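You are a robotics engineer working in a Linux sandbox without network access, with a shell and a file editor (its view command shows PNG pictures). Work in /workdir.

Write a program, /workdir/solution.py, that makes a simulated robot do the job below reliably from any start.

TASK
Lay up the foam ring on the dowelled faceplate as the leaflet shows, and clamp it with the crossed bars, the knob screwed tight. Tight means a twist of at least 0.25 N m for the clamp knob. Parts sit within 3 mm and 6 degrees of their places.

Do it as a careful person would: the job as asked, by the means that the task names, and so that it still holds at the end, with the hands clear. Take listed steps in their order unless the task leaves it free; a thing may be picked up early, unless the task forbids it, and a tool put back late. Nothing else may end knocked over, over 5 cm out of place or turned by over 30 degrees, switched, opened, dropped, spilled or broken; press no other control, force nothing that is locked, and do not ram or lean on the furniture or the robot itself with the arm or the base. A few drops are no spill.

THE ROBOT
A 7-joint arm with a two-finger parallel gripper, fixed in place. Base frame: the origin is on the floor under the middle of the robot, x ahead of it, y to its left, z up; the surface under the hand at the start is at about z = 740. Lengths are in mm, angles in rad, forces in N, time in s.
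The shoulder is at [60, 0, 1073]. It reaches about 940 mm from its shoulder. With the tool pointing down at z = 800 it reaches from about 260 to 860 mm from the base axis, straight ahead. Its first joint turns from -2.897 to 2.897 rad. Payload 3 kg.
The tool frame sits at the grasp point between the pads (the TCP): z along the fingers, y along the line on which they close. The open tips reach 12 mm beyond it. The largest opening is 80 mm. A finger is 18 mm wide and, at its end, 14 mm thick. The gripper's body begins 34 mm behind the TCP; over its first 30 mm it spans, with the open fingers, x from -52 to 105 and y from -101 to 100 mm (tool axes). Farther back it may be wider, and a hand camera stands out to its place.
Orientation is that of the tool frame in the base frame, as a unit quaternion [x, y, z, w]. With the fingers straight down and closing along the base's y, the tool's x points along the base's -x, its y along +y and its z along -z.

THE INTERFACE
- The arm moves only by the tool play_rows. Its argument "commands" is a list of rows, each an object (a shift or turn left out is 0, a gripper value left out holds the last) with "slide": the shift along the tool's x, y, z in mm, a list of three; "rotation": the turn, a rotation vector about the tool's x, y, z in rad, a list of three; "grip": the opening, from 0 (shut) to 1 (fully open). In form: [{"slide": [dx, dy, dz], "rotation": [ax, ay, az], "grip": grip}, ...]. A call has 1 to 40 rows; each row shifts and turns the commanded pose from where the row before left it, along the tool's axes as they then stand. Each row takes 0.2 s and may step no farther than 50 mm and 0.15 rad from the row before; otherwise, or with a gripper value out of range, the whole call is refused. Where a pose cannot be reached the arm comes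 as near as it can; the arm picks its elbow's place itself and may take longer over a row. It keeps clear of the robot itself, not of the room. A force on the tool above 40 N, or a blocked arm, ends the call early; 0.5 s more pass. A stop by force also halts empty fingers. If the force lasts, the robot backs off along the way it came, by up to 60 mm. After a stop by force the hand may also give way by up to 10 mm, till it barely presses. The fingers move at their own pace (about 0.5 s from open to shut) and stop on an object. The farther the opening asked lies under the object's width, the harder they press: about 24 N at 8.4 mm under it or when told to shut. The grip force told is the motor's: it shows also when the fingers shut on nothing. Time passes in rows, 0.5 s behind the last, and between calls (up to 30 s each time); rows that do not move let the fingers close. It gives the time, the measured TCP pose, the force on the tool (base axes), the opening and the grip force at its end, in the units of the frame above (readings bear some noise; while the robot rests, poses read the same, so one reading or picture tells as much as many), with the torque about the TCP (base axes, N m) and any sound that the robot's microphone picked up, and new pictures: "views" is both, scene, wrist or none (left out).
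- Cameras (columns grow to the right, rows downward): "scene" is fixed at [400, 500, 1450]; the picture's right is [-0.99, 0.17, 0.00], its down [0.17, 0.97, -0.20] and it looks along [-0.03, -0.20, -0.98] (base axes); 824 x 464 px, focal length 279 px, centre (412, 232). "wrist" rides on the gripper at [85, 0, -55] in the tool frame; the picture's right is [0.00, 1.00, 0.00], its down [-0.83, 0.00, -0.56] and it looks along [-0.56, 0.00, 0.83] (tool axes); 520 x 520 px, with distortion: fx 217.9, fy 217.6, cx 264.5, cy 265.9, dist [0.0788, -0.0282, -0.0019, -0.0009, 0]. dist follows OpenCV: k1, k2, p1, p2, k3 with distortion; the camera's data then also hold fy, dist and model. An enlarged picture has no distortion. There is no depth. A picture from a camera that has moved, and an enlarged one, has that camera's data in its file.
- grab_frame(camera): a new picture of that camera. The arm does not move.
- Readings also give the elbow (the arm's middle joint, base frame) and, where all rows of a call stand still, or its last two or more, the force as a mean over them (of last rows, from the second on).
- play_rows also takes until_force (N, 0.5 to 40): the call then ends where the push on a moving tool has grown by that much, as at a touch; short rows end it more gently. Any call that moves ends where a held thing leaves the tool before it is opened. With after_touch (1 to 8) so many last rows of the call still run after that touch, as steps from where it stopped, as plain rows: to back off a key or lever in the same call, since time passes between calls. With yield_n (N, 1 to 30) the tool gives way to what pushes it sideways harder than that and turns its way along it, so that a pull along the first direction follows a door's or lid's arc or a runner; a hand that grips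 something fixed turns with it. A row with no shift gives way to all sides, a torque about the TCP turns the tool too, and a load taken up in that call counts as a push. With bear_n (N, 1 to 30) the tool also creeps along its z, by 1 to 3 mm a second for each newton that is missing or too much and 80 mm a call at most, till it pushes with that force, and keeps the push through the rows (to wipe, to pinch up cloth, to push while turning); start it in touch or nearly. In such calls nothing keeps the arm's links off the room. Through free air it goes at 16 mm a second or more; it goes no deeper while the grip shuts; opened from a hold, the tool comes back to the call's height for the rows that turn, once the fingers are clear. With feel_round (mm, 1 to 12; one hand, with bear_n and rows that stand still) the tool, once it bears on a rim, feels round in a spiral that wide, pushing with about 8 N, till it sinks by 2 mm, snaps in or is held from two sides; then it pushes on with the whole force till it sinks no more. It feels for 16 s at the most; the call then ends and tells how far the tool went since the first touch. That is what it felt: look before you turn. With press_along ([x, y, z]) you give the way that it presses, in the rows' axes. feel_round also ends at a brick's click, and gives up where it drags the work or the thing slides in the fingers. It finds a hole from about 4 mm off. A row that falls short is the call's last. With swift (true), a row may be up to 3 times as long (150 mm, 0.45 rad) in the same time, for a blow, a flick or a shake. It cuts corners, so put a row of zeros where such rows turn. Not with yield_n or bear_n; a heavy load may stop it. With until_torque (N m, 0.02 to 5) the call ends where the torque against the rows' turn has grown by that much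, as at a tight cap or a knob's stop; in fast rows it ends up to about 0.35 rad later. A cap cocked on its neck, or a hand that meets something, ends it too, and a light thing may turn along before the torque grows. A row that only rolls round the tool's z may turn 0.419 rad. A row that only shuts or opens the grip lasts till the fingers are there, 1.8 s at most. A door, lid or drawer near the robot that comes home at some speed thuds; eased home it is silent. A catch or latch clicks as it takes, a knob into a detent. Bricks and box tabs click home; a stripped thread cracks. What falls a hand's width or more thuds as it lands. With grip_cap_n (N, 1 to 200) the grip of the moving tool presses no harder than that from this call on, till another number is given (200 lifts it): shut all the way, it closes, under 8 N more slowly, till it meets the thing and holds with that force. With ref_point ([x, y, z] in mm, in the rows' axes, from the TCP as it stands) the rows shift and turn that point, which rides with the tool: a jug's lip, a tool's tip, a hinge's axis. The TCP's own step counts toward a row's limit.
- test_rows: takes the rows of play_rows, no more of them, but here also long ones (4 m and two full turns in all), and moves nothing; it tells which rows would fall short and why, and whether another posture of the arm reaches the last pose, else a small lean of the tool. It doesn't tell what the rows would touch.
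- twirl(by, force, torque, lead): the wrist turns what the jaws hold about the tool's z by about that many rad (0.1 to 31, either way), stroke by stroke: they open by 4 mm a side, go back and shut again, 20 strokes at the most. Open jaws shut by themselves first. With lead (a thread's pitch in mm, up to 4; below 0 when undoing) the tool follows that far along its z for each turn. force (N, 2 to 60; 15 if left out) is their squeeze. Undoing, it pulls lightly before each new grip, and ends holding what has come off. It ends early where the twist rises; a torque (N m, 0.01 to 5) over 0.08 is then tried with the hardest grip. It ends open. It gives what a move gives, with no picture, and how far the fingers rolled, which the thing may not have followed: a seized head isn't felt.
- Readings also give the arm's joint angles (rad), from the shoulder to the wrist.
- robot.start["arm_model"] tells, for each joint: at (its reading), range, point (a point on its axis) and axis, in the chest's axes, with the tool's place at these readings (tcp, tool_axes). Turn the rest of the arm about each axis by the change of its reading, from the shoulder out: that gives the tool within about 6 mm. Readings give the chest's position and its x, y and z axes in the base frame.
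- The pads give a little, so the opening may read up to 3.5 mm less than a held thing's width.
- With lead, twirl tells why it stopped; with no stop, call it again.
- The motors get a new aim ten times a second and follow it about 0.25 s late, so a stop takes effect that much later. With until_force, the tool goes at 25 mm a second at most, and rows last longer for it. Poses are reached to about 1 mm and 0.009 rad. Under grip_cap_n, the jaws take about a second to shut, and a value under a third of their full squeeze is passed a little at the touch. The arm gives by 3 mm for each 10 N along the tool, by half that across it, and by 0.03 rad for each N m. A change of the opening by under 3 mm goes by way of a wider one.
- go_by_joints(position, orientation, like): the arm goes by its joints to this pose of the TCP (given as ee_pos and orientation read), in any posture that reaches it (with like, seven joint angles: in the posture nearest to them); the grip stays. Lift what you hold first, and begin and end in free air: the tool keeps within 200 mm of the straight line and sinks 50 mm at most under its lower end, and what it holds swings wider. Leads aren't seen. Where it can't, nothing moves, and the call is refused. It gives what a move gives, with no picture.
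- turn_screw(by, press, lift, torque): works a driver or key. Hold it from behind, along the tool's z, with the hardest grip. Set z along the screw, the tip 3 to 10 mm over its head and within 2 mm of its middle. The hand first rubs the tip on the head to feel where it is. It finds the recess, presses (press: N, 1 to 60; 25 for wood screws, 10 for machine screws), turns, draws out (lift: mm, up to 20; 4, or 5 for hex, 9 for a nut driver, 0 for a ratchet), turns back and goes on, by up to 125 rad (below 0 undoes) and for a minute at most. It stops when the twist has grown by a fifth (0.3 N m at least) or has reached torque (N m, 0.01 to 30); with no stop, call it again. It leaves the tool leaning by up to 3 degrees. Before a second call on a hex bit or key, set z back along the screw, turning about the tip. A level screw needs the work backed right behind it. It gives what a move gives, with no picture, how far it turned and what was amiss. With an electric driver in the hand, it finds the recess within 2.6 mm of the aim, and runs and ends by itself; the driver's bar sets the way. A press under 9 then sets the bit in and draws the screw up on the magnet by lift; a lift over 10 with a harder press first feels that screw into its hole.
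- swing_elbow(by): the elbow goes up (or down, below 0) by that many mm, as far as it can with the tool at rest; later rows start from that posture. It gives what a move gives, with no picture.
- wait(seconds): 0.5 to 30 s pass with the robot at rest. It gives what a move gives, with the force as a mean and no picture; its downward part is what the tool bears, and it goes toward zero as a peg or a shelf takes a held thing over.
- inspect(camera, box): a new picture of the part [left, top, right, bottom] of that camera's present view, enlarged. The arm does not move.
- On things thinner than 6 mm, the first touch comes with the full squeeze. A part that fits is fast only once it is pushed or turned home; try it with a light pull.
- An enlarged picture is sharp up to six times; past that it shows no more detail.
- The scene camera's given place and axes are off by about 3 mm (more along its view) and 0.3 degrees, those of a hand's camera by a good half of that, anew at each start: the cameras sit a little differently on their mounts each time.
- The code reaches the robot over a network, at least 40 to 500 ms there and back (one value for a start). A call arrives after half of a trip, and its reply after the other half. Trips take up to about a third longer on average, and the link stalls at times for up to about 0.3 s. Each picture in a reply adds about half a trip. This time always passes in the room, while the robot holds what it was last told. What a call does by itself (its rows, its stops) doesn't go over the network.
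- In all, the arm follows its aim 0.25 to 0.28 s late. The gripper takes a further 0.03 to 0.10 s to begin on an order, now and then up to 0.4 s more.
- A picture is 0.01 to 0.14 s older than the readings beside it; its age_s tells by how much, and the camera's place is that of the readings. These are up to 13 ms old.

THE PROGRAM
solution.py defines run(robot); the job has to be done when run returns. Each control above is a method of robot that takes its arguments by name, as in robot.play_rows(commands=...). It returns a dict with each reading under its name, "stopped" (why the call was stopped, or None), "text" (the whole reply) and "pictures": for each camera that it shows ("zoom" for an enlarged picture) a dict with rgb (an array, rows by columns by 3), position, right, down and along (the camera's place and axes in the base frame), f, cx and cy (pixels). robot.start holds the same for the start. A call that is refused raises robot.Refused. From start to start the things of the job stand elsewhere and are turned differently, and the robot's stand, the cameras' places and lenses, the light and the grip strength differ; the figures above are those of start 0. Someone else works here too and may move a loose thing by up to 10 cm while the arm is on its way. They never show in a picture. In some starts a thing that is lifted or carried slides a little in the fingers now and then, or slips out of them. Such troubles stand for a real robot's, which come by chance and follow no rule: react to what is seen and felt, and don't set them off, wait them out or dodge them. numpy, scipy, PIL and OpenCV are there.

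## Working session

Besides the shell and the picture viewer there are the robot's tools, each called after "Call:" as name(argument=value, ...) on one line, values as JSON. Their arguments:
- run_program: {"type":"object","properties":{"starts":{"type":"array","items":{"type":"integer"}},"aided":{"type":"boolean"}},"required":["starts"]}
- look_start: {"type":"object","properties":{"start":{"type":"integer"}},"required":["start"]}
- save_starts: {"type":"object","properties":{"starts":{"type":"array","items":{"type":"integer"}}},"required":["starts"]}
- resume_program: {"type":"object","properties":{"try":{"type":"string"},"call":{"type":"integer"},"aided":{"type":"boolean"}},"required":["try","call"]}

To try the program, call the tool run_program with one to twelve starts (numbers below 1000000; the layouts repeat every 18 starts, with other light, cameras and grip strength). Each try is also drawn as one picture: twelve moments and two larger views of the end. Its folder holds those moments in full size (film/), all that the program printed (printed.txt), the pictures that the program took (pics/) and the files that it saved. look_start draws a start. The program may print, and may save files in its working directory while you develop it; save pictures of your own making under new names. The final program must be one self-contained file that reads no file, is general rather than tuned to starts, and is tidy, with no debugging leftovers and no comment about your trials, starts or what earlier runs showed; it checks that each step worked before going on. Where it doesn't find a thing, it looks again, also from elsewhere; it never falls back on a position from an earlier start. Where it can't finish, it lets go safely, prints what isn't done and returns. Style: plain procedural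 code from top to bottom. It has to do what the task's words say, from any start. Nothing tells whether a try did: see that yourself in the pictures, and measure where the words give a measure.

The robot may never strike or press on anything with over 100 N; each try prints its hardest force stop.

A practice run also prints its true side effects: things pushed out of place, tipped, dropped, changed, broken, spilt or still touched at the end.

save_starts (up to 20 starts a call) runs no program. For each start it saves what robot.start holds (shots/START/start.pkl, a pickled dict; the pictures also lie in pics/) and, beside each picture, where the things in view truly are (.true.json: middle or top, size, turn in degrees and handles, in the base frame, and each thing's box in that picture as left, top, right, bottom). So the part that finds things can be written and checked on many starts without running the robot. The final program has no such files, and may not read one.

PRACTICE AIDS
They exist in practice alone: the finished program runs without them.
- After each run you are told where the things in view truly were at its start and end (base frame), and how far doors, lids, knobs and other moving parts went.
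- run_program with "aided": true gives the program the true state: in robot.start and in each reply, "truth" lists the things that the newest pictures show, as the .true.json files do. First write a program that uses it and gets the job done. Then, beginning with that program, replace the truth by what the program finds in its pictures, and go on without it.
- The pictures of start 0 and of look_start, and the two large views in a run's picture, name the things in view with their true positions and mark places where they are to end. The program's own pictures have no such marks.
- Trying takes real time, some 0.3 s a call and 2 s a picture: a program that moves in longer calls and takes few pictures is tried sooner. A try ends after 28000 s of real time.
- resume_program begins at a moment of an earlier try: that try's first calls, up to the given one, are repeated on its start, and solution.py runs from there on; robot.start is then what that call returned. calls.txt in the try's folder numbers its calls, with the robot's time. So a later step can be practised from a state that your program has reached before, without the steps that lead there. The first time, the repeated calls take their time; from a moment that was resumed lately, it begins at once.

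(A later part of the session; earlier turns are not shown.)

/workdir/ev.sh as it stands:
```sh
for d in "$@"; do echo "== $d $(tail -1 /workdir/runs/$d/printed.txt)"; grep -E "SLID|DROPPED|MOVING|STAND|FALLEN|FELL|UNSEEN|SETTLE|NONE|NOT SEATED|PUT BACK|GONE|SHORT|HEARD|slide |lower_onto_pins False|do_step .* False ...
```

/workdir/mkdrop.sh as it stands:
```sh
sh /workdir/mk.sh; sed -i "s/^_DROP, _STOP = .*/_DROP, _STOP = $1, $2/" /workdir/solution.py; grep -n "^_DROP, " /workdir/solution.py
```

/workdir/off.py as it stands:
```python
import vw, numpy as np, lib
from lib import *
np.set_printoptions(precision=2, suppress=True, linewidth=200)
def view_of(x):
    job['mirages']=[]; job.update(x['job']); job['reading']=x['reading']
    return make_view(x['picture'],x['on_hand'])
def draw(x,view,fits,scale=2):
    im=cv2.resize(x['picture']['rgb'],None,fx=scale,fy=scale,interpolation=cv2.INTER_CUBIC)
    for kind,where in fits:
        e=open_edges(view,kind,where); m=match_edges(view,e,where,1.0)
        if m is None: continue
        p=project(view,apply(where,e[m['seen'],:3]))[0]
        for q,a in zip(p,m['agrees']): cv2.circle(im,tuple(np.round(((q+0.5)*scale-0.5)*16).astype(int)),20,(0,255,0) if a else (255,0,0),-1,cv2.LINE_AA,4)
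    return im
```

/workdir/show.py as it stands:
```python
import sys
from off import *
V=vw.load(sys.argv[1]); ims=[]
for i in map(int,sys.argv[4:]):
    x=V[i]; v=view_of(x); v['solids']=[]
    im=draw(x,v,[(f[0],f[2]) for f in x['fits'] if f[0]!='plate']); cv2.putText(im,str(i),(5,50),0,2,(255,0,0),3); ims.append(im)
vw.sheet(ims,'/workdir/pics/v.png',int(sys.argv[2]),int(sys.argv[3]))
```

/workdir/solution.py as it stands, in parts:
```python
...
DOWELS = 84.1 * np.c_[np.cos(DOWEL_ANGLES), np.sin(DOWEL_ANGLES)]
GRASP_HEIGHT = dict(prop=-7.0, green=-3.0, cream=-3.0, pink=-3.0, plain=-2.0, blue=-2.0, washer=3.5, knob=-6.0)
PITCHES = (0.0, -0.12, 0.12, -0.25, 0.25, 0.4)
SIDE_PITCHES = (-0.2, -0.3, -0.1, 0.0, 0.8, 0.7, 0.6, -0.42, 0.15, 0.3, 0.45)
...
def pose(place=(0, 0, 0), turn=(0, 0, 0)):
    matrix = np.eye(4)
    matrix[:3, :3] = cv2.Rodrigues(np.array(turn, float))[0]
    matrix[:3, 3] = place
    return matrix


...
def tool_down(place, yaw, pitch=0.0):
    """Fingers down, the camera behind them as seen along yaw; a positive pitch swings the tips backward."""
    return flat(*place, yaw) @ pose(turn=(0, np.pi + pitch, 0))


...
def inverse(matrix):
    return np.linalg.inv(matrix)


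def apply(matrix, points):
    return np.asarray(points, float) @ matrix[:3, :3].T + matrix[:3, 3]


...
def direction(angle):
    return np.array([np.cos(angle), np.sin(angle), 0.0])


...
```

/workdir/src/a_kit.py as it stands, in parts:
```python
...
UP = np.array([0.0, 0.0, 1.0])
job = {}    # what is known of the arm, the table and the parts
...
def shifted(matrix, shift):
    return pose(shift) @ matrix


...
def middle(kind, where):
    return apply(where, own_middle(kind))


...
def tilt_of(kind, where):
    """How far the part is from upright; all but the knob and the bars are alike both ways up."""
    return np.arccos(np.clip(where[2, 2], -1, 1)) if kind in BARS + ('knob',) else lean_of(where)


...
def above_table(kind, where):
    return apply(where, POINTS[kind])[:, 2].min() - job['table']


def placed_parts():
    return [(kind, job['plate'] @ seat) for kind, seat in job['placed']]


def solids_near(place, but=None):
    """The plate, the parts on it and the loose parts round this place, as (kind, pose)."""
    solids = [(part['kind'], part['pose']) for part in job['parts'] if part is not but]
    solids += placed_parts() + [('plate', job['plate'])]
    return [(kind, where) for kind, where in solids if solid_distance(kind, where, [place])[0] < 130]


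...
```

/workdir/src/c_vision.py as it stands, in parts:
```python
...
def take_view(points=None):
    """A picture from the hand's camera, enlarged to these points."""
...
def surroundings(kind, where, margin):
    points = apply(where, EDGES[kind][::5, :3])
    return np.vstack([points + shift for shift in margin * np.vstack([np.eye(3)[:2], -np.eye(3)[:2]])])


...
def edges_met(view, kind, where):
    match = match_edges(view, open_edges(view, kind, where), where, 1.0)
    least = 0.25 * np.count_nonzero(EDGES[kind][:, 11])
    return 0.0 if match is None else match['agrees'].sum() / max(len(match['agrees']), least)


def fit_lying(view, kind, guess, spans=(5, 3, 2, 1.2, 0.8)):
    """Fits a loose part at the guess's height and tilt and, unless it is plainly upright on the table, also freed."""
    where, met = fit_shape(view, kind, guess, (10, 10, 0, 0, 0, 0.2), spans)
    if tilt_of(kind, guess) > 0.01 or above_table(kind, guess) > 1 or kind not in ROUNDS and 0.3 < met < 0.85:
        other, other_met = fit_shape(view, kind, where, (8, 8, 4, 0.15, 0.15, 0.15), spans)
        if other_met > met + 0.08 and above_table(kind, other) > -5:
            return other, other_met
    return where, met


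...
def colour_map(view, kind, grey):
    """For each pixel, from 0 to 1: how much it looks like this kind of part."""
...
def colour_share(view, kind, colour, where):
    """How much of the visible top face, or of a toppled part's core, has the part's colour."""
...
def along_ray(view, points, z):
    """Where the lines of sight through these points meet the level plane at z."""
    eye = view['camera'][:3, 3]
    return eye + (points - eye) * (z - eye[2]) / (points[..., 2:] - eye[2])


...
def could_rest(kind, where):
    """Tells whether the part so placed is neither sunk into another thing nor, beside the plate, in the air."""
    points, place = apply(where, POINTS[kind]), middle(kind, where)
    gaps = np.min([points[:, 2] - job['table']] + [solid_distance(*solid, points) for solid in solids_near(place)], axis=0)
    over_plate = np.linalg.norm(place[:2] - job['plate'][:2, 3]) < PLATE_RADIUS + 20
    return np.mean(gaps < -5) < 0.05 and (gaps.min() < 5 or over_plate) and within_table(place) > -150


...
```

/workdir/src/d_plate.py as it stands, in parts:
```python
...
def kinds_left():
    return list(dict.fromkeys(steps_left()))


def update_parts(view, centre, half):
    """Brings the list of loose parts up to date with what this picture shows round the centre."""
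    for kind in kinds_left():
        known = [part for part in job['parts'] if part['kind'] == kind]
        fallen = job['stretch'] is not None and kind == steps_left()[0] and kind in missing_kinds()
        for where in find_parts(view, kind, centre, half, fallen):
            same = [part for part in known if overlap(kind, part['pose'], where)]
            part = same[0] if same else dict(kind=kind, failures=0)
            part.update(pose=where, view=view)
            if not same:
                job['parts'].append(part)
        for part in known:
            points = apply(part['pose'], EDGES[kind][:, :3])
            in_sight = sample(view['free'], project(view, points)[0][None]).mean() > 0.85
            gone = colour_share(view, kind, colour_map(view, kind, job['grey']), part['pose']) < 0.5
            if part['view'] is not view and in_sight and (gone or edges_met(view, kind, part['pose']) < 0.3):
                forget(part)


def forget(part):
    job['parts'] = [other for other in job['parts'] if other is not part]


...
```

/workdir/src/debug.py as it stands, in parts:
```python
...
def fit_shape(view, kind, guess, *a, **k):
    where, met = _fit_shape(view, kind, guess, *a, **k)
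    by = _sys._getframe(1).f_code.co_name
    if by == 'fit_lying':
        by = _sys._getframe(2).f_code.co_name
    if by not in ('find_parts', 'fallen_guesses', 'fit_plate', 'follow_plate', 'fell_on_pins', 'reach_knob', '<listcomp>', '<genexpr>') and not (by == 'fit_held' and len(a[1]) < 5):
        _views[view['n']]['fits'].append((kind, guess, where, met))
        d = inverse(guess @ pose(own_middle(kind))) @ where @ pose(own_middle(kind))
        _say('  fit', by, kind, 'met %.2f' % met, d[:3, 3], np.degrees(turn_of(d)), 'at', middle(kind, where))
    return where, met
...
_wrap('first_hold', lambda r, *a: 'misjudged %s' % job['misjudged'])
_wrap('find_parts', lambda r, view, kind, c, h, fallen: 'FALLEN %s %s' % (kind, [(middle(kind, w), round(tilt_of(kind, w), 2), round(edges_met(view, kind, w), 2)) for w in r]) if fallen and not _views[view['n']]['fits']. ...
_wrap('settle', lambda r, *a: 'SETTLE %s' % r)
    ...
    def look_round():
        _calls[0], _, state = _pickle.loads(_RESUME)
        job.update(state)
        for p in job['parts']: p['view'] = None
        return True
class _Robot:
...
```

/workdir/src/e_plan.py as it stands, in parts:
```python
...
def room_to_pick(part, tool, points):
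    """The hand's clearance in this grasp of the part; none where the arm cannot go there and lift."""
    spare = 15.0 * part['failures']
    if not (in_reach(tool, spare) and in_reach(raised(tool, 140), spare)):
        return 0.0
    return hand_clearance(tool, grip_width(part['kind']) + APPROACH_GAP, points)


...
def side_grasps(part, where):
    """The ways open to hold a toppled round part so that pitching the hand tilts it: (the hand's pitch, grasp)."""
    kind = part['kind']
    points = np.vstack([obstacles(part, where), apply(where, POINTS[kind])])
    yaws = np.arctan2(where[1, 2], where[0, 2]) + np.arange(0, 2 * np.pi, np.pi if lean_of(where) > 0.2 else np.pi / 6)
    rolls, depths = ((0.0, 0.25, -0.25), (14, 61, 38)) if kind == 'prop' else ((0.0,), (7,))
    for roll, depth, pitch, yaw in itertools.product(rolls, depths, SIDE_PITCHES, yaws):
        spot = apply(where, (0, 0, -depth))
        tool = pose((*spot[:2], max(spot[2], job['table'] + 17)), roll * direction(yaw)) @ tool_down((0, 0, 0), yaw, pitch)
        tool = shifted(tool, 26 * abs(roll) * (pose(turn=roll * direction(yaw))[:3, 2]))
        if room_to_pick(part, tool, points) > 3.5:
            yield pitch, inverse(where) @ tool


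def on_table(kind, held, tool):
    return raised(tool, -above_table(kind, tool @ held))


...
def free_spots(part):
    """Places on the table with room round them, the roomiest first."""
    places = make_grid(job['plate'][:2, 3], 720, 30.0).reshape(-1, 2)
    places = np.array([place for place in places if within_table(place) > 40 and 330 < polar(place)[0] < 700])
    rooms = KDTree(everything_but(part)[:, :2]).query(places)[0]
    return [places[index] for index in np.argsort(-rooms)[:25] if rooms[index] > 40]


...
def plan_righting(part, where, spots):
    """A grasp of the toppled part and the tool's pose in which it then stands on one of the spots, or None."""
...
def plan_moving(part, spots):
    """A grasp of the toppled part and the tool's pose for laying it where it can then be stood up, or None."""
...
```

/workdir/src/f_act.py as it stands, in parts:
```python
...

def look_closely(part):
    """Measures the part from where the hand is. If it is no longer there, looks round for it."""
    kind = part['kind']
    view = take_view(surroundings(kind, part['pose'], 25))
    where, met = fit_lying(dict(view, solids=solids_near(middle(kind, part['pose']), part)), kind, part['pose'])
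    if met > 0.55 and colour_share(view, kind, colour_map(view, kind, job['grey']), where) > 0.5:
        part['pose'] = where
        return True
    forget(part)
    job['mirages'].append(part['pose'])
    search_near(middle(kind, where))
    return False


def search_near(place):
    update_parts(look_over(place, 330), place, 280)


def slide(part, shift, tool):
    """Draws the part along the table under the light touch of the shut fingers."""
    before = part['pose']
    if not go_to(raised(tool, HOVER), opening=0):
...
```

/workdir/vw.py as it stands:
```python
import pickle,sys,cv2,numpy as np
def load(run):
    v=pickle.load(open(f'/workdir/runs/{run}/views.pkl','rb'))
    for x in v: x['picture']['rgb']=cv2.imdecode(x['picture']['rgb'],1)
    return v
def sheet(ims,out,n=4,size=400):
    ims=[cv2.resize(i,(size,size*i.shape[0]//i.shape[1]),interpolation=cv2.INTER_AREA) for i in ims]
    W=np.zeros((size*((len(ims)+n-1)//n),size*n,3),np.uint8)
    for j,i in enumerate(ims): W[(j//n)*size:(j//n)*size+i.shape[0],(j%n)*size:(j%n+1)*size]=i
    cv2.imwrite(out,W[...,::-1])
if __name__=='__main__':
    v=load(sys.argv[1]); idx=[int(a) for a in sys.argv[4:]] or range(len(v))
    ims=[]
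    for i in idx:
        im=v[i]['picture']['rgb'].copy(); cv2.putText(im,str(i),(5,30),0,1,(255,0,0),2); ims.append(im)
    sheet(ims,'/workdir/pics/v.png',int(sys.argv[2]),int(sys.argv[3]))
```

View /workdir/pics/v.png

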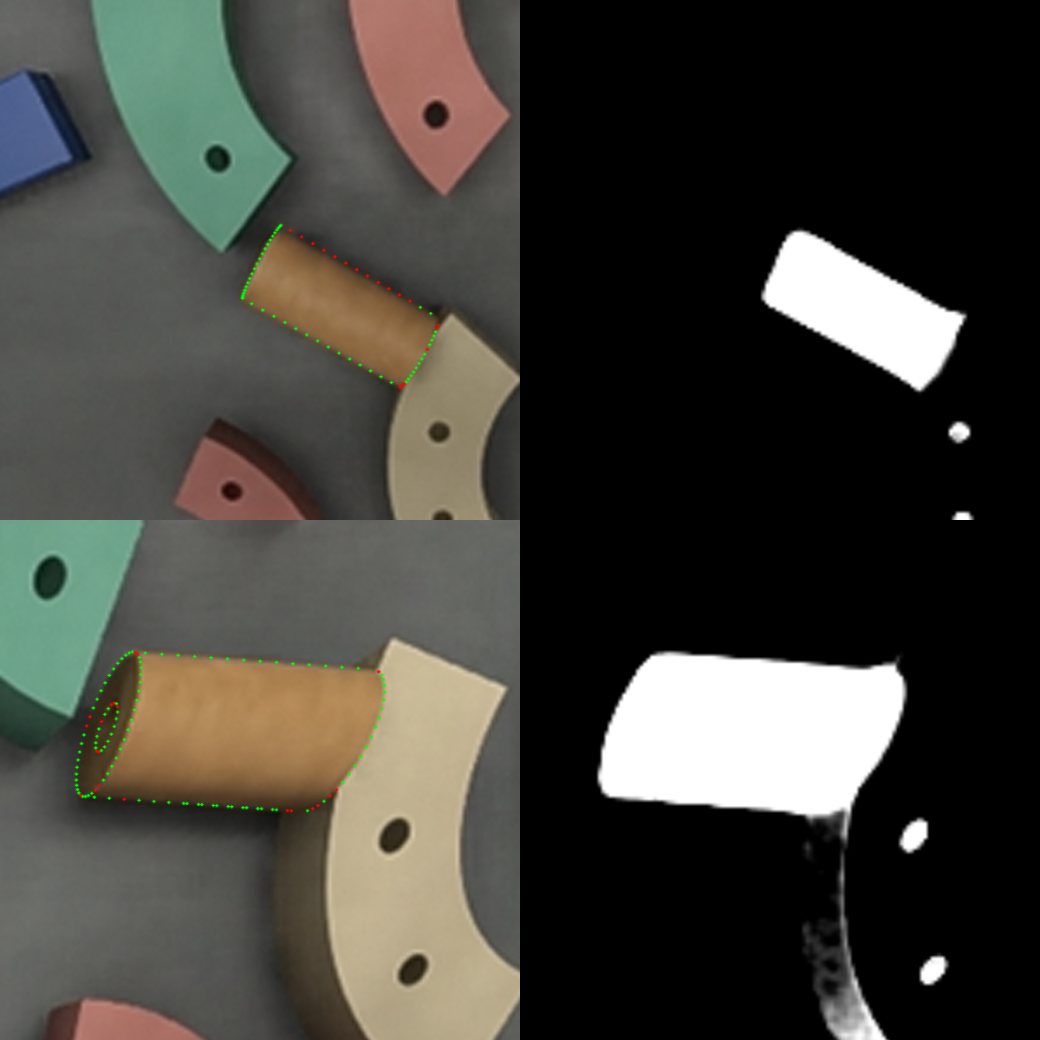

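```bash
cd /workdir && python3 - <<'E'
p='src/f_act.py'; s=open(p).read()
a=s.index('def look_closely'); b=s.index('def search_near')
s=s[:a]+'''def look_closely(part):
    """Measures the part from where the hand is. If it is no longer there, looks round for it."""
    kind, before = part['kind'], part['pose']
    place = middle(kind, before)
    view = dict(take_view(surroundings(kind, before, 25)), solids=solids_near(place, part))
    fits = [fit_lying(view, kind, before)]
    if not is_plain_upright(kind, before):
        sight = (part['seen_from'] - place) / (part['seen_from'] - place)[2]
        others = [fit_lying(view, kind, shifted(before, rise * sight)) for rise in (-24, -16, -8, 8, 16, 24)]
        fits += [(where, met - 0.03) for where, met in others if could_rest(kind, where)]
    where, met = max(fits, key=lambda fit: fit[1])
    if met > 0.55 and colour_share(view, kind, colour_map(view, kind, job['grey']), where) > 0.5:
        part.update(pose=where, seen_from=view['camera'][:3, 3])
        return True
    forget(part)
    job['mirages'].append(before)
    search_near(place)
    return False


'''+s[b:]
open(p,'w').write(s)
p='src/a_kit.py'; s=open(p).read()
s=s.replace("def placed_parts(","""def is_plain_upright(kind, where):
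    return tilt_of(kind, where) < 0.01 and above_table(kind, where) < 1


def placed_parts(""")
open(p,'w').write(s)
p='src/c_vision.py'; s=open(p).read()
s=s.replace("if tilt_of(kind, guess) > 0.01 or above_table(kind, guess) > 1 or kind","if not is_plain_upright(kind, guess) or kind")
open(p,'w').write(s)
p='src/d_plate.py'; s=open(p).read()
s=s.replace('''    for kind in kinds_left():
        known =''','''    eye = view['camera'][:3, 3]
    for kind in kinds_left():
        known =''').replace("part.update(pose=where, view=view)","part.update(pose=where, seen_from=eye)").replace("part['view'] is not view","part['seen_from'] is not eye")
open(p,'w').write(s)
p='src/debug.py'; s=open(p).read()
s=s.replace("        for p in job['parts']: p['view'] = None\n","        for p in job['parts']: p.setdefault('seen_from', p['pose'][:3, 3] + 300 * UP)\n")
s=s.replace("round(tilt_of(kind, w), 2), round(edges_met(view, kind, w), 2))","round(float(tilt_of(kind, w)), 2), round(float(edges_met(view, kind, w)), 2))")
s=s.replace("'find_parts', 'fallen_guesses',","'find_parts', 'tilted_guesses',")
open(p,'w').write(s)
E
sed -i "s/    for p in job\['parts'\]: p\['view'\] = None/    job.setdefault('mirages', []); [p.setdefault('seen_from', p['pose'][:3, 3] + 300 * UP) for p in job['parts']]/" resumev.py
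sh mkdrop.sh "[('prop',0.55),('prop',0.85),('green',0),('green',0.35),('green',0.6)]" 3
```

```text
1638:_DROP, _STOP = [('prop',0.55),('prop',0.85),('green',0),('green',0.35),('green',0.6)], 3
```

Call:
run_program(starts=[9,13,15,16])

```text
start 9: the program ran to its end; ended at 539 s after 235 calls; force stops 0; side effects: none; picture: runs/026_start9/film.png
truly, at the start (base frame, mm): green foam segment middle [327.0, 391.0, 752.0], turned 53.0 degrees; green foam segment middle [391.0, 578.0, 752.0], turned 43.0 degrees; green foam segment middle [736.0, -31.0, 752.0], turned -145.0 degrees; green foam segment middle [718.0, 251.0, 752.0], turned -136.0 degrees; cream foam segment middle [252.0, 468.0, 752.0], turned 51.0 degrees; cream foam segment middle [375.0, 685.0, 752.0], turned -132.0 degrees; cream foam segment middle [584.0, 139.0, 752.0], turned -136.0 degrees; cream foam segment middle [793.0, 189.0, 752.0], turned -128.0 degrees; pink foam segment middle [92.0, 666.0, 752.0], turned -165.0 degrees; pink foam segment middle [463.0, 517.0, 752.0], turned 57.0 degrees; pink foam segment middle [657.0, 75.0, 752.0], turned -132.0 degrees; pink foam segment middle [870.0, 107.0, 752.0], turned -115.0 degrees; centre prop middle [636.0, 472.0, 777.0], turned -124.0 degrees; plain clamp bar middle [222.0, 636.0, 750.0], turned 42.0 degrees; blue clamp bar middle [920.0, -38.0, 750.0], turned 73.0 degrees; thick washer middle [553.0, 583.0, 745.0], turned 36.0 degrees
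truly, at the end (base frame, mm): green foam segment middle [361.0, 362.0, 752.0], turned 66.0 degrees; green foam segment middle [579.0, 305.0, 774.0], turned 90.0 degrees; green foam segment middle [502.0, 227.0, 774.0], turned -180.0 degrees; green foam segment middle [718.0, 251.0, 752.0], turned -136.0 degrees; cream foam segment middle [252.0, 468.0, 752.0], turned 51.0 degrees; cream foam segment middle [375.0, 685.0, 752.0], turned -132.0 degrees; cream foam segment middle [584.0, 139.0, 752.0], turned -136.0 degrees; cream foam segment middle [793.0, 189.0, 752.0], turned -128.0 degrees; pink foam segment middle [92.0, 666.0, 752.0], turned -165.0 degrees; pink foam segment middle [463.0, 518.0, 752.0], turned 57.0 degrees; pink foam segment middle [657.0, 75.0, 752.0], turned -132.0 degrees; pink foam segment middle [870.0, 107.0, 752.0], turned -115.0 degrees; centre prop middle [502.0, 303.0, 799.0], turned -114.0 degrees; plain clamp bar middle [222.0, 636.0, 750.0], turned 42.0 degrees; blue clamp bar middle [920.0, -38.0, 750.0], turned 73.0 degrees; thick washer middle [553.0, 583.0, 745.0], turned 36.0 degrees
Not done: green, green, cream, cream, cream, cream, pink, pink, pink, pink, plain, blue, washer, knob
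cpu 116 views 62 placed 3

start 13: the program ran to its end; ended at 451 s after 221 calls; force stops 0; side effects: none; picture: runs/026_start13/film.png
truly, at the start (base frame, mm): green foam segment middle [172.0, 444.0, 752.0], turned 50.0 degrees; green foam segment middle [247.0, 651.0, 752.0], turned 45.0 degrees; green foam segment middle [622.0, 73.0, 752.0], turned -113.0 degrees; green foam segment middle [574.0, 335.0, 752.0], turned -127.0 degrees; cream foam segment middle [42.0, 505.0, 752.0], turned 129.0 degrees; cream foam segment middle [101.0, 628.0, 752.0], turned 43.0 degrees; cream foam segment middle [439.0, 211.0, 752.0], turned -134.0 degrees; cream foam segment middle [681.0, 289.0, 752.0], turned -133.0 degrees; pink foam segment middle [23.0, 785.0, 752.0], turned 47.0 degrees; pink foam segment middle [310.0, 579.0, 752.0], turned 40.0 degrees; pink foam segment middle [489.0, 127.0, 752.0], turned -138.0 degrees; pink foam segment middle [780.0, 221.0, 752.0], turned 50.0 degrees; centre prop middle [335.0, 744.0, 777.0], turned 88.0 degrees; plain clamp bar middle [67.0, 697.0, 750.0], turned 45.0 degrees; blue clamp bar middle [773.0, 25.0, 750.0], turned -152.0 degrees; thick washer middle [432.0, 539.0, 745.0], turned -174.0 degrees
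truly, at the end (base frame, mm): green foam segment middle [172.0, 444.0, 752.0], turned 50.0 degrees; green foam segment middle [284.0, 375.0, 774.0], turned 90.0 degrees; green foam segment middle [640.0, 78.0, 752.0], turned -132.0 degrees; green foam segment middle [438.0, 375.0, 774.0], turned -90.0 degrees; cream foam segment middle [42.0, 505.0, 752.0], turned 129.0 degrees; cream foam segment middle [101.0, 628.0, 752.0], turned 43.0 degrees; cream foam segment middle [439.0, 211.0, 752.0], turned -134.0 degrees; cream foam segment middle [681.0, 289.0, 752.0], turned -133.0 degrees; pink foam segment middle [23.0, 785.0, 752.0], turned 47.0 degrees; pink foam segment middle [310.0, 579.0, 752.0], turned 40.0 degrees; pink foam segment middle [780.0, 221.0, 752.0], turned 50.0 degrees; centre prop middle [360.0, 376.0, 799.0], turned -91.0 degrees; plain clamp bar middle [67.0, 697.0, 750.0], turned 45.0 degrees; blue clamp bar middle [773.0, 25.0, 750.0], turned -152.0 degrees; thick washer middle [432.0, 539.0, 745.0], turned -174.0 degrees; clamp knob middle [549.0, 500.0, 754.0], turned -137.0 degrees
Not done: green, green, cream, cream, cream, cream, pink, pink, pink, pink, plain, blue, washer, knob
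cpu 100 views 56 placed 3

start 15: the program ran to its end; ended at 667 s after 280 calls; force stops 0; side effects: none; picture: runs/026_start15/film.png
truly, at the start (base frame, mm): green foam segment middle [326.0, 438.0, 752.0], turned 3.0 degrees; green foam segment middle [544.0, 527.0, 752.0], turned -4.0 degrees; green foam segment middle [377.0, -173.0, 752.0], turned 85.0 degrees; green foam segment middle [536.0, 84.0, 752.0], turned -178.0 degrees; cream foam segment middle [356.0, 539.0, 752.0], turned 4.0 degrees; cream foam segment middle [597.0, 631.0, 752.0], turned -17.0 degrees; cream foam segment middle [359.0, 79.0, 752.0], turned 169.0 degrees; cream foam segment middle [537.0, -19.0, 752.0], turned 179.0 degrees; pink foam segment middle [333.0, 631.0, 752.0], turned 3.0 degrees; pink foam segment middle [520.0, 443.0, 752.0], turned 1.0 degrees; pink foam segment middle [325.0, -22.0, 752.0], turned 175.0 degrees; pink foam segment middle [591.0, -104.0, 752.0], turned -172.0 degrees; centre prop middle [586.0, 349.0, 777.0], turned -179.0 degrees; plain clamp bar middle [393.0, 702.0, 750.0], turned -179.0 degrees; blue clamp bar middle [485.0, -257.0, 750.0], turned 67.0 degrees; thick washer middle [616.0, 291.0, 745.0], turned -129.0 degrees
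truly, at the end (base frame, mm): green foam segment middle [368.0, 270.0, 774.0], turned 91.0 degrees; green foam segment middle [544.0, 527.0, 752.0], turned -4.0 degrees; green foam segment middle [365.0, 315.0, 799.0], turned 45.0 degrees; green foam segment middle [536.0, 84.0, 752.0], turned -178.0 degrees; cream foam segment middle [356.0, 539.0, 752.0], turned 4.0 degrees; cream foam segment middle [597.0, 631.0, 752.0], turned -17.0 degrees; cream foam segment middle [359.0, 79.0, 752.0], turned 169.0 degrees; cream foam segment middle [537.0, -19.0, 752.0], turned 179.0 degrees; pink foam segment middle [333.0, 631.0, 752.0], turned 3.0 degrees; pink foam segment middle [520.0, 443.0, 752.0], turned 1.0 degrees; pink foam segment middle [325.0, -22.0, 752.0], turned 175.0 degrees; pink foam segment middle [591.0, -104.0, 752.0], turned -172.0 degrees; centre prop middle [421.0, 260.0, 799.0], turned -77.0 degrees; plain clamp bar middle [393.0, 702.0, 750.0], turned -179.0 degrees; blue clamp bar middle [485.0, -257.0, 750.0], turned 67.0 degrees; thick washer middle [616.0, 291.0, 745.0], turned -129.0 degrees
Not done: green, green, green, green, cream, cream, cream, cream, pink, pink, pink, pink, plain, blue, washer, knob
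cpu 168 views 76 placed 1

start 16: the program ran to its end; ended at 249 s after 105 calls; force stops 0; side effects: none; picture: runs/026_start16/film.png
truly, at the start (base frame, mm): green foam segment middle [615.0, 151.0, 752.0], turned -47.0 degrees; green foam segment middle [814.0, 67.0, 752.0], turned -44.0 degrees; green foam segment middle [246.0, -245.0, 752.0], turned 134.0 degrees; green foam segment middle [505.0, -258.0, 752.0], turned 138.0 degrees; cream foam segment middle [693.0, 198.0, 752.0], turned -43.0 degrees; cream foam segment middle [886.0, 125.0, 752.0], turned -45.0 degrees; cream foam segment middle [385.0, -129.0, 752.0], turned 145.0 degrees; cream foam segment middle [427.0, -309.0, 752.0], turned 131.0 degrees; pink foam segment middle [745.0, 258.0, 752.0], turned -47.0 degrees; pink foam segment middle [778.0, -22.0, 752.0], turned -52.0 degrees; pink foam segment middle [313.0, -182.0, 752.0], turned 136.0 degrees; pink foam segment middle [397.0, -458.0, 752.0], turned 113.0 degrees; centre prop middle [724.0, -97.0, 777.0], turned -138.0 degrees; plain clamp bar middle [902.0, 244.0, 750.0], turned -64.0 degrees; blue clamp bar middle [163.0, -350.0, 750.0], turned -90.0 degrees; thick washer middle [636.0, -176.0, 745.0], turned 134.0 degrees
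truly, at the end (base frame, mm): green foam segment middle [615.0, 151.0, 752.0], turned -47.0 degrees; green foam segment middle [814.0, 67.0, 752.0], turned -44.0 degrees; green foam segment middle [246.0, -245.0, 752.0], turned 134.0 degrees; green foam segment middle [505.0, -258.0, 752.0], turned 138.0 degrees; cream foam segment middle [693.0, 198.0, 752.0], turned -43.0 degrees; cream foam segment middle [886.0, 125.0, 752.0], turned -45.0 degrees; cream foam segment middle [385.0, -129.0, 752.0], turned 144.0 degrees; cream foam segment middle [427.0, -309.0, 752.0], turned 131.0 degrees; pink foam segment middle [745.0, 258.0, 752.0], turned -47.0 degrees; pink foam segment middle [778.0, -22.0, 752.0], turned -52.0 degrees; pink foam segment middle [313.0, -182.0, 752.0], turned 136.0 degrees; pink foam segment middle [397.0, -458.0, 752.0], turned 113.0 degrees; centre prop middle [462.0, -174.0, 768.0], turned -22.0 degrees; plain clamp bar middle [902.0, 244.0, 750.0], turned -64.0 degrees; blue clamp bar middle [163.0, -350.0, 750.0], turned -90.0 degrees; thick washer middle [636.0, -176.0, 745.0], turned 134.0 degrees
Not done: prop, green, green, green, green, cream, cream, cream, cream, pink, pink, pink, pink, plain, blue, washer, knob
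cpu 66 views 33 placed 0
```

```bash
cd /workdir; N=30 W=160 bash ev.sh 026_start9 026_start13 026_start15 026_start16 | grep -v -E "HEARD|FELL False"
```

```text
== 026_start9 cpu 116 views 62 placed 3
  32   79.7 DROPPED at [580.6 402.  983.2]
  41   96.2 find_parts FALLEN prop [(array([635.38, 474.55, 756.98]), 1.57, 0.82)]
  43  106.4 plan_moving MOVING True
  60  142.5 find_parts FALLEN prop [(array([571.97, 484.57, 783.  ]), 1.2, 0.72)]
  60  142.5 stand_up STAND UP tilt 1.57 True
  62  157.7 stand_up STAND UP tilt 1.28 True
  64  160.6 stand_up STAND UP tilt 1.37 True
  81  198.5 find_parts FALLEN prop [(array([563.  , 484.74, 814.98]), 0.0, 0.91)]
  81  198.5 stand_up STAND UP tilt 1.37 True
  92  223.1 DROPPED at [519.9 354.1 984.3]
 101  239.0 find_parts FALLEN prop [(array([520.01, 353.08, 837.98]), 0.0, 0.89)]
 136  312.9 DROPPED at [314.6 379.7 934.2]
 145  329.1 find_parts FALLEN green [(array([390.12, 577.92, 764.98]), 0.0, 0.99), (array([328.53, 390.03, 764.98]), 0.0, 0.98)]
 158  364.2 DROPPED at [347.  343.3 932.1]
 167  380.6 find_parts FALLEN green [(array([389.85, 578.05, 764.98]), 0.0, 0.99), (array([358.96, 362.74, 764.98]), 0.0, 0.93)]
 180  422.4 DROPPED at [499.3 422.8 934.3]
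 189  440.5 find_parts FALLEN green [(array([561.22, 493.47, 764.98]), 0.0, 1.0), (array([359.04, 362.58, 764.98]), 0.0, 0.99), (array([719.3 , 248.96, 764.98])
 201  479.9 fit_held SLID green shift [3.55 0.06 4.99] turn [-0.29 -8.03  3.26] met 0.99
== 026_start13 cpu 100 views 56 placed 3
  32   76.9 follow SHORT z 987.0 err [-13.41 197.3    2.85] rot [  28.28  -25.02 -847.47] F [1.3, -0.6, 1.4] | stopped in row 1: the held thing left the tool; t
  34   78.2 DROPPED at [334.4 743.8 985.7]
  43   94.3 find_parts FALLEN prop [(array([436.84, 696.87, 757.58]), 1.57, 0.81)]
  62  146.2 find_parts FALLEN prop [(array([608.63, -82.39, 815.58]), 0.0, 0.91)]
  62  146.2 stand_up STAND UP tilt 1.57 True
  73  168.7 DROPPED at [412.5 279.4 984.5]
  82  182.6 find_parts FALLEN prop [(array([412.9 , 280.61, 838.58]), 0.0, 0.96)]
 117  253.5 DROPPED at [631.3  68.8 933.8]
 126  270.1 find_parts FALLEN green [(array([641.06,  77.63, 768.99]), 0.05, 0.9)]
 139  302.5 DROPPED at [534.3 345.  933.5]
 148  316.6 find_parts FALLEN green [(array([528.49, 347.57, 765.58]), 0.0, 0.95)]
 161  349.3 DROPPED at [492.8 372.3 933.5]
 170  363.2 find_parts FALLEN green [(array([499.98, 357.22, 777.08]), 0.6, 1.0)]
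== 026_start15 cpu 168 views 76 placed 1
  32   72.4 DROPPED at [497.6 302.6 985.3]
  41   87.0 find_parts FALLEN prop [(array([663.42, 351.62, 760.54]), 1.57, 0.7)]
  43   97.0 plan_moving MOVING False
  43   97.0 stand_up STAND UP tilt 1.57 False
  51  116.1 slide prop [-10.61  10.61   0.  ] lean 0.00
  53  121.7 find_parts FALLEN prop []
  55  133.4 find_parts FALLEN prop [(array([651.91, 427.77, 757.44]), 1.57, 0.71)]
  55  133.4 plan_moving MOVING False
  55  133.4 stand_up STAND UP tilt 1.57 False
  64  159.8 slide prop [-10.61  10.61   0.  ] lean 0.00
  66  165.7 find_parts FALLEN prop [(array([652.44, 428.32, 757.44]), 1.57, 0.71)]
  66  165.7 plan_moving MOVING False
  66  165.7 stand_up STAND UP tilt 1.57 False
  75  192.6 slide prop [-10.61  10.61   0.  ] lean 0.00
  77  198.5 find_parts FALLEN prop [(array([652.58, 363.46, 757.44]), 1.57, 0.7)]
  77  198.5 plan_moving MOVING True
  93  238.8 find_parts FALLEN prop [(array([ 607.23, -279.45,  757.44]), 1.57, 0.85)]
  93  238.8 stand_up STAND UP tilt 1.57 True
 110  282.4 find_parts FALLEN prop [(array([ 660.11, -280.99,  815.44]), 0.0, 0.96)]
 110  282.4 stand_up STAND UP tilt 1.57 True
 121  304.4 DROPPED at [464.2 158.5 980. ]
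 130  318.8 find_parts FALLEN prop [(array([464.24, 156.13, 838.44]), 0.0, 0.93)]
 167  394.1 DROPPED at [335.5 446.7 931. ]
 176  408.6 find_parts FALLEN green [(array([544.32, 528.52, 765.44]), 0.0, 0.98), (array([325.  , 440.  , 765.44]), 0.0, 0.97)]
== 026_start16 cpu 66 views 33 placed 0
  29   65.7 follow SHORT z 985.2 err [-0.29  2.31  0.92] rot [-7.87 -1.44  0.01] F [0.0, 0.8, -0.3] | stopped in row 4: the held thing left the tool; th
  32   68.0 DROPPED at [654.5 -74.3 983.9]
  41   81.1 find_parts FALLEN prop [(array([ 742.06, -114.08,  757.78]), 1.57, 0.74)]
  43   90.5 plan_moving MOVING False
  43   90.5 stand_up STAND UP tilt 1.57 False
  52  109.5 slide prop [15.  0.  0.] lean 0.00
  52  109.5 plan_moving MOVING True
  54  116.2 stand_up STAND UP tilt 1.52 True
  54  116.2 plan_moving MOVING True
  57  126.7 stand_up STAND UP tilt 1.56 True
  75  167.8 find_parts FALLEN prop [(array([ 246.28, -468.57,  815.78]), 0.0, 0.93)]
  75  167.8 stand_up STAND UP tilt 1.56 True
  86  192.0 DROPPED at [ 483.5 -133.7  985.8]
  95  205.4 find_parts FALLEN prop [(array([ 476.6 , -137.72,  774.13]), 1.57, 0.85)]
 102  232.8 find_parts FALLEN prop [(array([ 442.19, -206.25,  778.36]), 1.41, 0.86)]
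 102  232.8 look_closely GONE prop
 102  232.8 stand_up STAND UP tilt 1.57 True
 104  245.3 stand_up STAND UP tilt 1.23 True
 104  245.3 plan_moving MOVING False
 104  245.3 stand_up STAND UP tilt 1.23 False
 104  245.3 do_step prop False ==========
```

```bash
cd /workdir && N=100 W=190 bash ev.sh 026_start15 | grep -v -E "HEARD|FELL False" | tail -22; tail -22 runs/026_start16/log.txt | cut -c1-170
```

```text
 198  455.4 find_parts FALLEN green [(array([544.25, 528.25, 765.44]), 0.0, 1.0), (array([326.77, 368.62, 776.67]), 0.5, 1.0)]
 211  492.3 DROPPED at [345.3 304.3 932.5]
 220  506.3 find_parts FALLEN green [(array([544.38, 528.56, 765.44]), 0.0, 1.0), (array([535.51,  81.41, 765.44]), 0.0, 0.99), (array([370.21, 269.33, 787.52]), 0.02, 0.93)]
 227  538.8 find_parts FALLEN green [(array([535.71,  81.24, 765.44]), 0.0, 1.0), (array([ 302.69, -180.26,  765.44]), 0.0, 0.98)]
 227  538.8 look_closely GONE green
 248  583.7 seen_on_seat UNSEEN
 251  587.8 seen_on_seat UNSEEN
 251  587.8 is_seated NOT SEATED
 256  601.9 seen_on_seat UNSEEN
 258  606.8 seen_on_seat UNSEEN
 258  606.8 is_seated NOT SEATED
 263  621.2 seen_on_seat UNSEEN
 265  626.1 seen_on_seat UNSEEN
 265  626.1 is_seated NOT SEATED
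 270  641.0 seen_on_seat UNSEEN
 272  645.9 seen_on_seat UNSEEN
 272  645.9 is_seated NOT SEATED
 277  660.4 seen_on_seat UNSEEN
 279  665.4 seen_on_seat UNSEEN
 279  665.4 is_seated NOT SEATED
 279  665.4 settle SETTLE False
 279  665.4 do_step green False ==========
 102  232.8 pick prop False lean 1.37 turn 1.51 r 437
 102  232.8 stand_up STAND UP tilt 1.57 True
 104  245.3 VIEW 32 look_closely
 104  245.3   fit look_closely prop met 0.44 [-0.69 -2.45 -1.75] [ 7.08 -1.15 -1.19] at [ 440.86 -203.46  778.36]
 104  245.3   fit look_closely prop met 1.00 [-3.12  1.38  0.43] [-3.98 -9.46  1.77] at [ 441.62 -203.89  781.69]
 104  245.3   fit look_closely prop met 0.20 [0.22 1.35 0.03] [-3.78  0.62  0.64] at [ 447.41 -214.68  754.36]
 104  245.3   fit look_closely prop met 0.23 [ 2.02 -0.15  0.8 ] [-2.44  2.97  1.35] at [ 447.09 -215.76  752.5 ]
 104  245.3   fit look_closely prop met 0.23 [-0.82 -2.37 -2.59] [ 0.52 -0.09 -0.09] at [ 444.02 -207.91  762.36]
 104  245.3   fit look_closely prop met 0.37 [ 1.66 -1.59  0.44] [2.97 6.75 0.53] at [ 442.52 -207.91  760.56]
 104  245.3   fit look_closely prop met 0.35 [-0.19 -2.07  0.86] [ 2.88 -0.47 -0.49] at [ 441.31 -208.57  770.36]
 104  245.3   fit look_closely prop met 0.41 [-2.72 -2.97  0.55] [ 2.51 -1.95 -3.15] at [ 438.36 -206.92  772.63]
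 104  245.3   fit look_closely prop met 0.40 [1.   2.21 3.77] [-0.35  0.06  0.06] at [ 441.02 -208.15  786.36]
 104  245.3   fit look_closely prop met 0.45 [-0.59  0.56  0.85] [0.62 0.85 3.35] at [ 441.07 -209.01  787.16]
 104  245.3   fit look_closely prop met 0.26 [0.22 1.29 0.06] [-1.35  0.22  0.23] at [ 440.61 -201.78  794.36]
 104  245.3   fit look_closely prop met 0.30 [-1.18  2.68  2.39] [-1.67 -1.46 11.07] at [ 441.8  -204.78  796.33]
 104  245.3   fit look_closely prop met 0.22 [-0.59 -1.1  -2.42] [ 5.1  -0.83 -0.86] at [ 438.32 -195.8   802.36]
 104  245.3   fit look_closely prop met 0.21 [ 0.65 -1.08 -0.99] [0.73 0.12 0.65] at [ 438.01 -194.55  801.39]
 104  245.3 pick prop False lean 1.21 turn 1.34 r 440
 104  245.3 stand_up STAND UP tilt 1.23 True
 104  245.3 plan_moving MOVING False
 104  245.3 stand_up STAND UP tilt 1.23 False
 104  245.3 do_step prop False ==========
```

```bash
cd /workdir && python3 - <<'E'
import vw,cv2
ims=[]
V=vw.load('026_start16'); print(len(V))
for i in (28,29,31,32): ims.append(V[i]['picture']['rgb'])
V=vw.load('026_start15')
for i in (62,66,70,74): ims.append(V[i]['picture']['rgb'])
vw.sheet(ims,'pics/v.png',4,400)
E
```

```text
33
```

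View /workdir/pics/v.png

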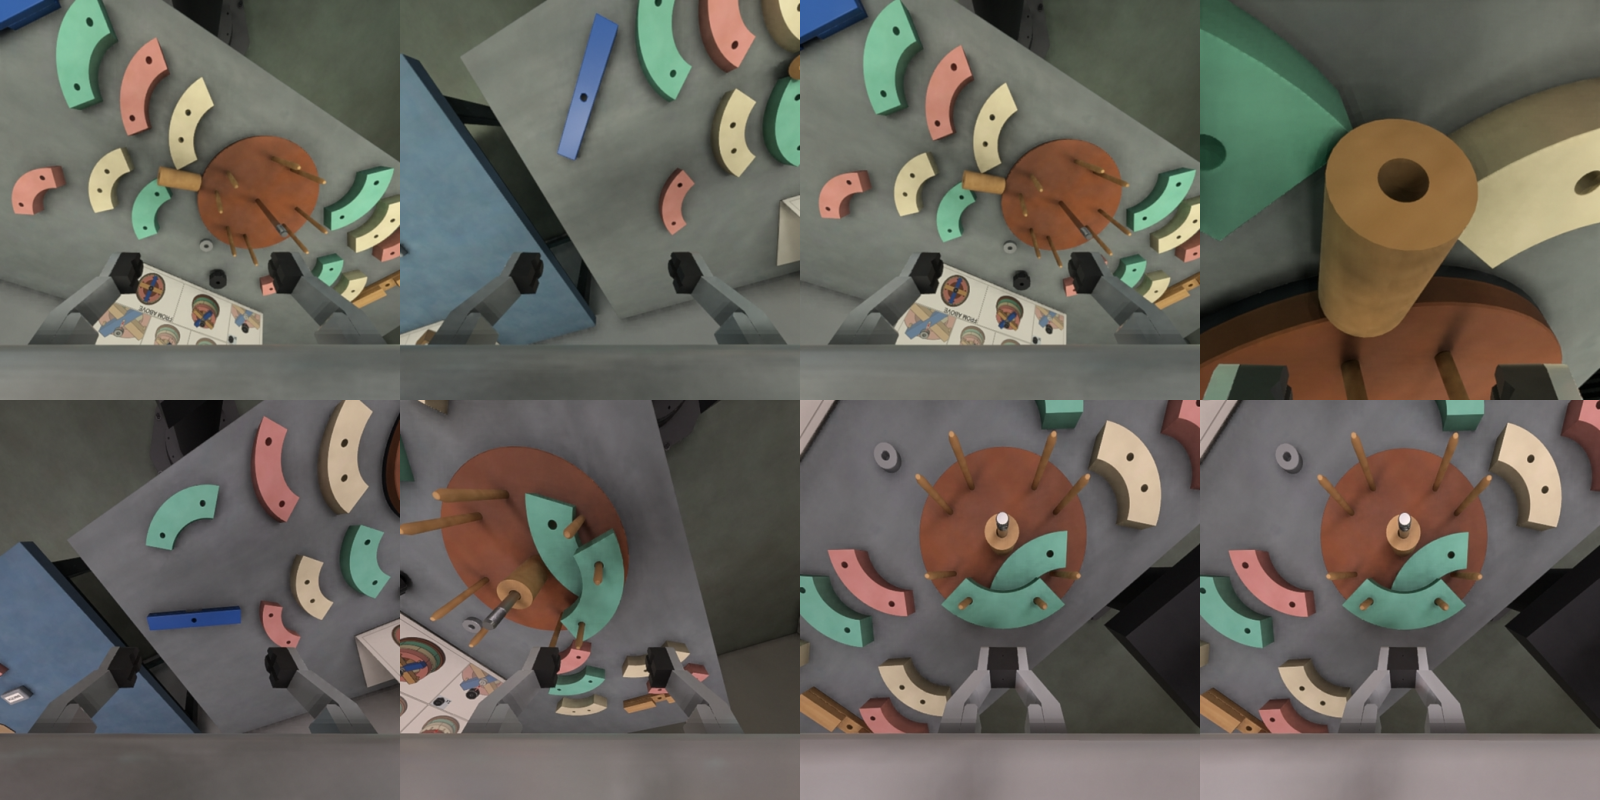

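```bash
cd /workdir && grep -A32 "^ 220  506" runs/026_start15/log.txt | cut -c1-170 | tail -32; python3 show.py 026_start15 2 600 59 60
```

```text
 222  522.8 VIEW 60 look_over
 222  522.8 update_parts missing [] n 16
 224  531.7 VIEW 61 look_closely
 224  531.7   fit look_closely green met 0.00 [0.76 1.23 0.  ] [0.   0.   5.84] at [ 373.66 -173.97  765.44]
 227  538.8 VIEW 62 look_over
 227  538.8   fit fallen_fits green met 0.69 [ 0.04  1.02 -0.01] [-0.39 -0.   -1.55] at [ 303.16 -180.24  772.6 ]
 227  538.8   fit fallen_fits green met 0.99 [-1.21  0.08 -7.01] [-0.45 17.2   0.48] at [ 302.61 -180.38  765.51]
 227  538.8   fit fallen_fits green met 0.70 [ 0.54  0.22 -0.14] [-0.08  0.   -0.31] at [ 303.16 -180.27  772.6 ]
 227  538.8   fit fallen_fits green met 0.99 [-1.21  0.05 -7.02] [-0.45 17.16  0.45] at [ 302.6  -180.38  765.5 ]
 227  538.8   fit fallen_fits green met 0.58 [-0.11  0.72  0.06] [0.24 0.   0.45] at [ 305.62 -180.55  777.76]
 227  538.8   fit fallen_fits green met 0.88 [ -3.48  -0.68 -10.74] [-0.25  6.5  -0.5 ] at [ 303.47 -180.12  766.66]
 227  538.8   fit fallen_fits green met 0.53 [-0.05 -0.07 -0.01] [ 0.04 -0.04  0.06] at [ 307.42 -184.05  795.49]
 227  538.8   fit fallen_fits green met 0.60 [-4.36  2.99 -8.6 ] [ 9.2  -5.92 -2.98] at [ 306.63 -182.31  785.57]
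 227  538.8   fit fallen_fits green met 0.53 [0.08 0.13 0.03] [-0.14  0.14 -0.24] at [ 307.45 -184.06  795.49]
 227  538.8   fit fallen_fits green met 0.61 [-4.39  3.06 -8.86] [ 9.13 -5.74 -3.05] at [ 306.55 -182.29  785.33]
 227  538.8   fit fallen_fits green met 0.59 [-1.16  2.57  0.63] [-0.3   0.   -0.54] at [ 305.68 -180.43  777.76]
 227  538.8   fit fallen_fits green met 0.86 [ -3.47  -0.64 -10.85] [ 0.09  6.77 -1.05] at [ 303.47 -180.06  766.57]
 227  538.8   fit fallen_fits green met 0.50 [-0.27  0.09 -0.05] [0.   0.14 0.26] at [ 304.46 -175.3   798.15]
 227  538.8   fit fallen_fits green met 0.56 [ 0.66 -3.63 -8.18] [-2.93  0.12  0.18] at [ 303.88 -176.11  789.23]
 227  538.8   fit fallen_fits green met 0.45 [ 0.27  0.19 -0.05] [ 0.   -0.04 -0.17] at [ 301.1  -179.66  783.12]
 227  538.8   fit fallen_fits green met 0.50 [-0.16  0.64  3.69] [ 1.49 -0.45 -0.04] at [ 301.24 -179.36  786.85]
 227  538.8   fit fallen_fits green met 0.42 [-0.09  0.03  0.01] [ 0.    0.01 -0.06] at [ 301.04 -180.75  783.12]
 227  538.8   fit fallen_fits green met 0.46 [-1.72 -3.22  7.48] [-0.84 -0.59 -1.63] at [ 302.51 -179.2   791.16]
 227  538.8   fit fallen_fits green met 0.45 [-0.89  0.63 -0.23] [ 0.28 -0.   -1.09] at [ 300.49 -179.61  772.04]
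 227  538.8   fit fallen_fits green met 0.99 [-0.31  1.13 -6.66] [ -0.05 -10.87  -4.07] at [ 302.6  -180.38  765.66]
 227  538.8   fit fallen_fits green met 0.52 [-0.95 -1.1  -0.24] [-0.08  0.    0.3 ] at [ 301.41 -181.11  772.04]
 227  538.8   fit fallen_fits green met 0.99 [ 0.42 -0.68 -6.59] [ -0.83 -11.11   2.84] at [ 302.6  -180.37  765.55]
 227  538.8   fit fallen_fits green met 0.41 [-0.07 -0.24 -0.13] [-0.    0.05 -0.1 ] at [ 303.8  -183.82  798.15]
 227  538.8   fit fallen_fits green met 0.38 [-2.02 -2.02  5.71] [-1.86 -7.71  0.1 ] at [ 305.94 -184.48  804.13]
 227  538.8   fit fallen_fits green met 0.43 [ 0.4  0.1 -0.3] [-0.21 -0.21 -0.34] at [ 306.17 -171.39  795.49]
 227  538.8   fit fallen_fits green met 0.63 [ -7.06  -4.05 -14.68] [-8.67 -0.8   5.06] at [ 305.13 -175.42  779.22]
 227  538.8   fit fallen_fits green met 0.35 [ 0.42  0.42 -0.11] [-0.   -0.15 -0.57] at [ 301.92 -175.57  783.12]
```

View /workdir/pics/v.png

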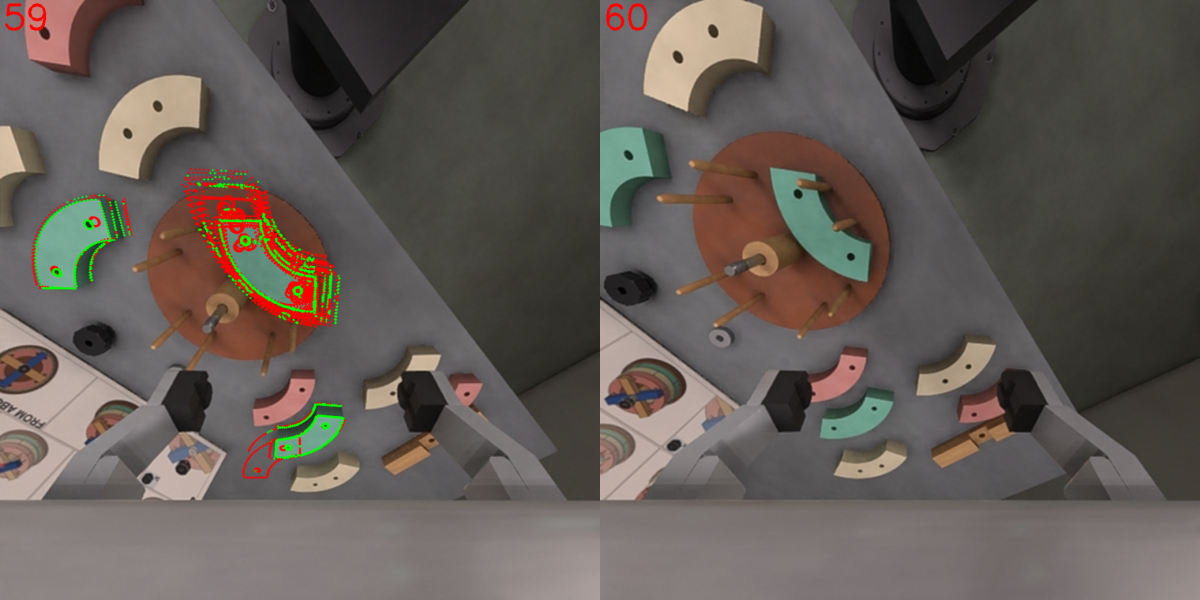

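```bash
cd /workdir && python3 - <<'E'
p='src/e_plan.py'; s=open(p).read()
a=s.index("    rolls, depths = "); b=s.index('def on_table')
s=s[:a]+'''    rolls, depths = ((0.0, 0.25, -0.25), (14, 61, 38)) if kind == 'prop' else ((0.0,), (7,))
    for rise, roll, depth, pitch, yaw in itertools.product((0, 6), rolls, depths, SIDE_PITCHES, yaws):
        spot, rolled = apply(where, (0, 0, -depth)), pose(turn=roll * direction(yaw))
        spot[2] = max(spot[2], job['table'] + 17)
        tool = shifted(rolled, spot) @ tool_down(max(rise, 26 * abs(roll)) * UP, yaw, pitch)
        if room_to_pick(part, tool, points) > 3.5:
            yield pitch, inverse(where) @ tool


'''+s[b:]
open(p,'w').write(s)
p='src/debug.py'; s=open(p).read()
s=s.replace("'find_parts', 'tilted_guesses',","'find_parts', 'tilted_guesses', 'fallen_fits',")
open(p,'w').write(s)
E
sh mkdrop.sh "[]" 1; sed -i 's/GRASP_HEIGHT = dict(prop=-7.0/GRASP_HEIGHT = dict(prop=-24.0/' solution.py; cat > t8.py <<'E'
from off import *
V=vw.load('026_start16'); x=V[32]; v=view_of(x)
part=[p for p in job['parts'] if p['kind']=='prop'][0]
part['pose']=max(x['fits'],key=lambda f:0)[2] if 0 else x['fits'][1][2]
print(len(list(side_grasps(part,part['pose'])))); spots=free_spots(part)
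print(plan_righting(part,part['pose'],spots) is not None, plan_moving(part,spots) is not None)
E
python3 t8.py
```

```text
1638:_DROP, _STOP = [], 1
4
True True
```

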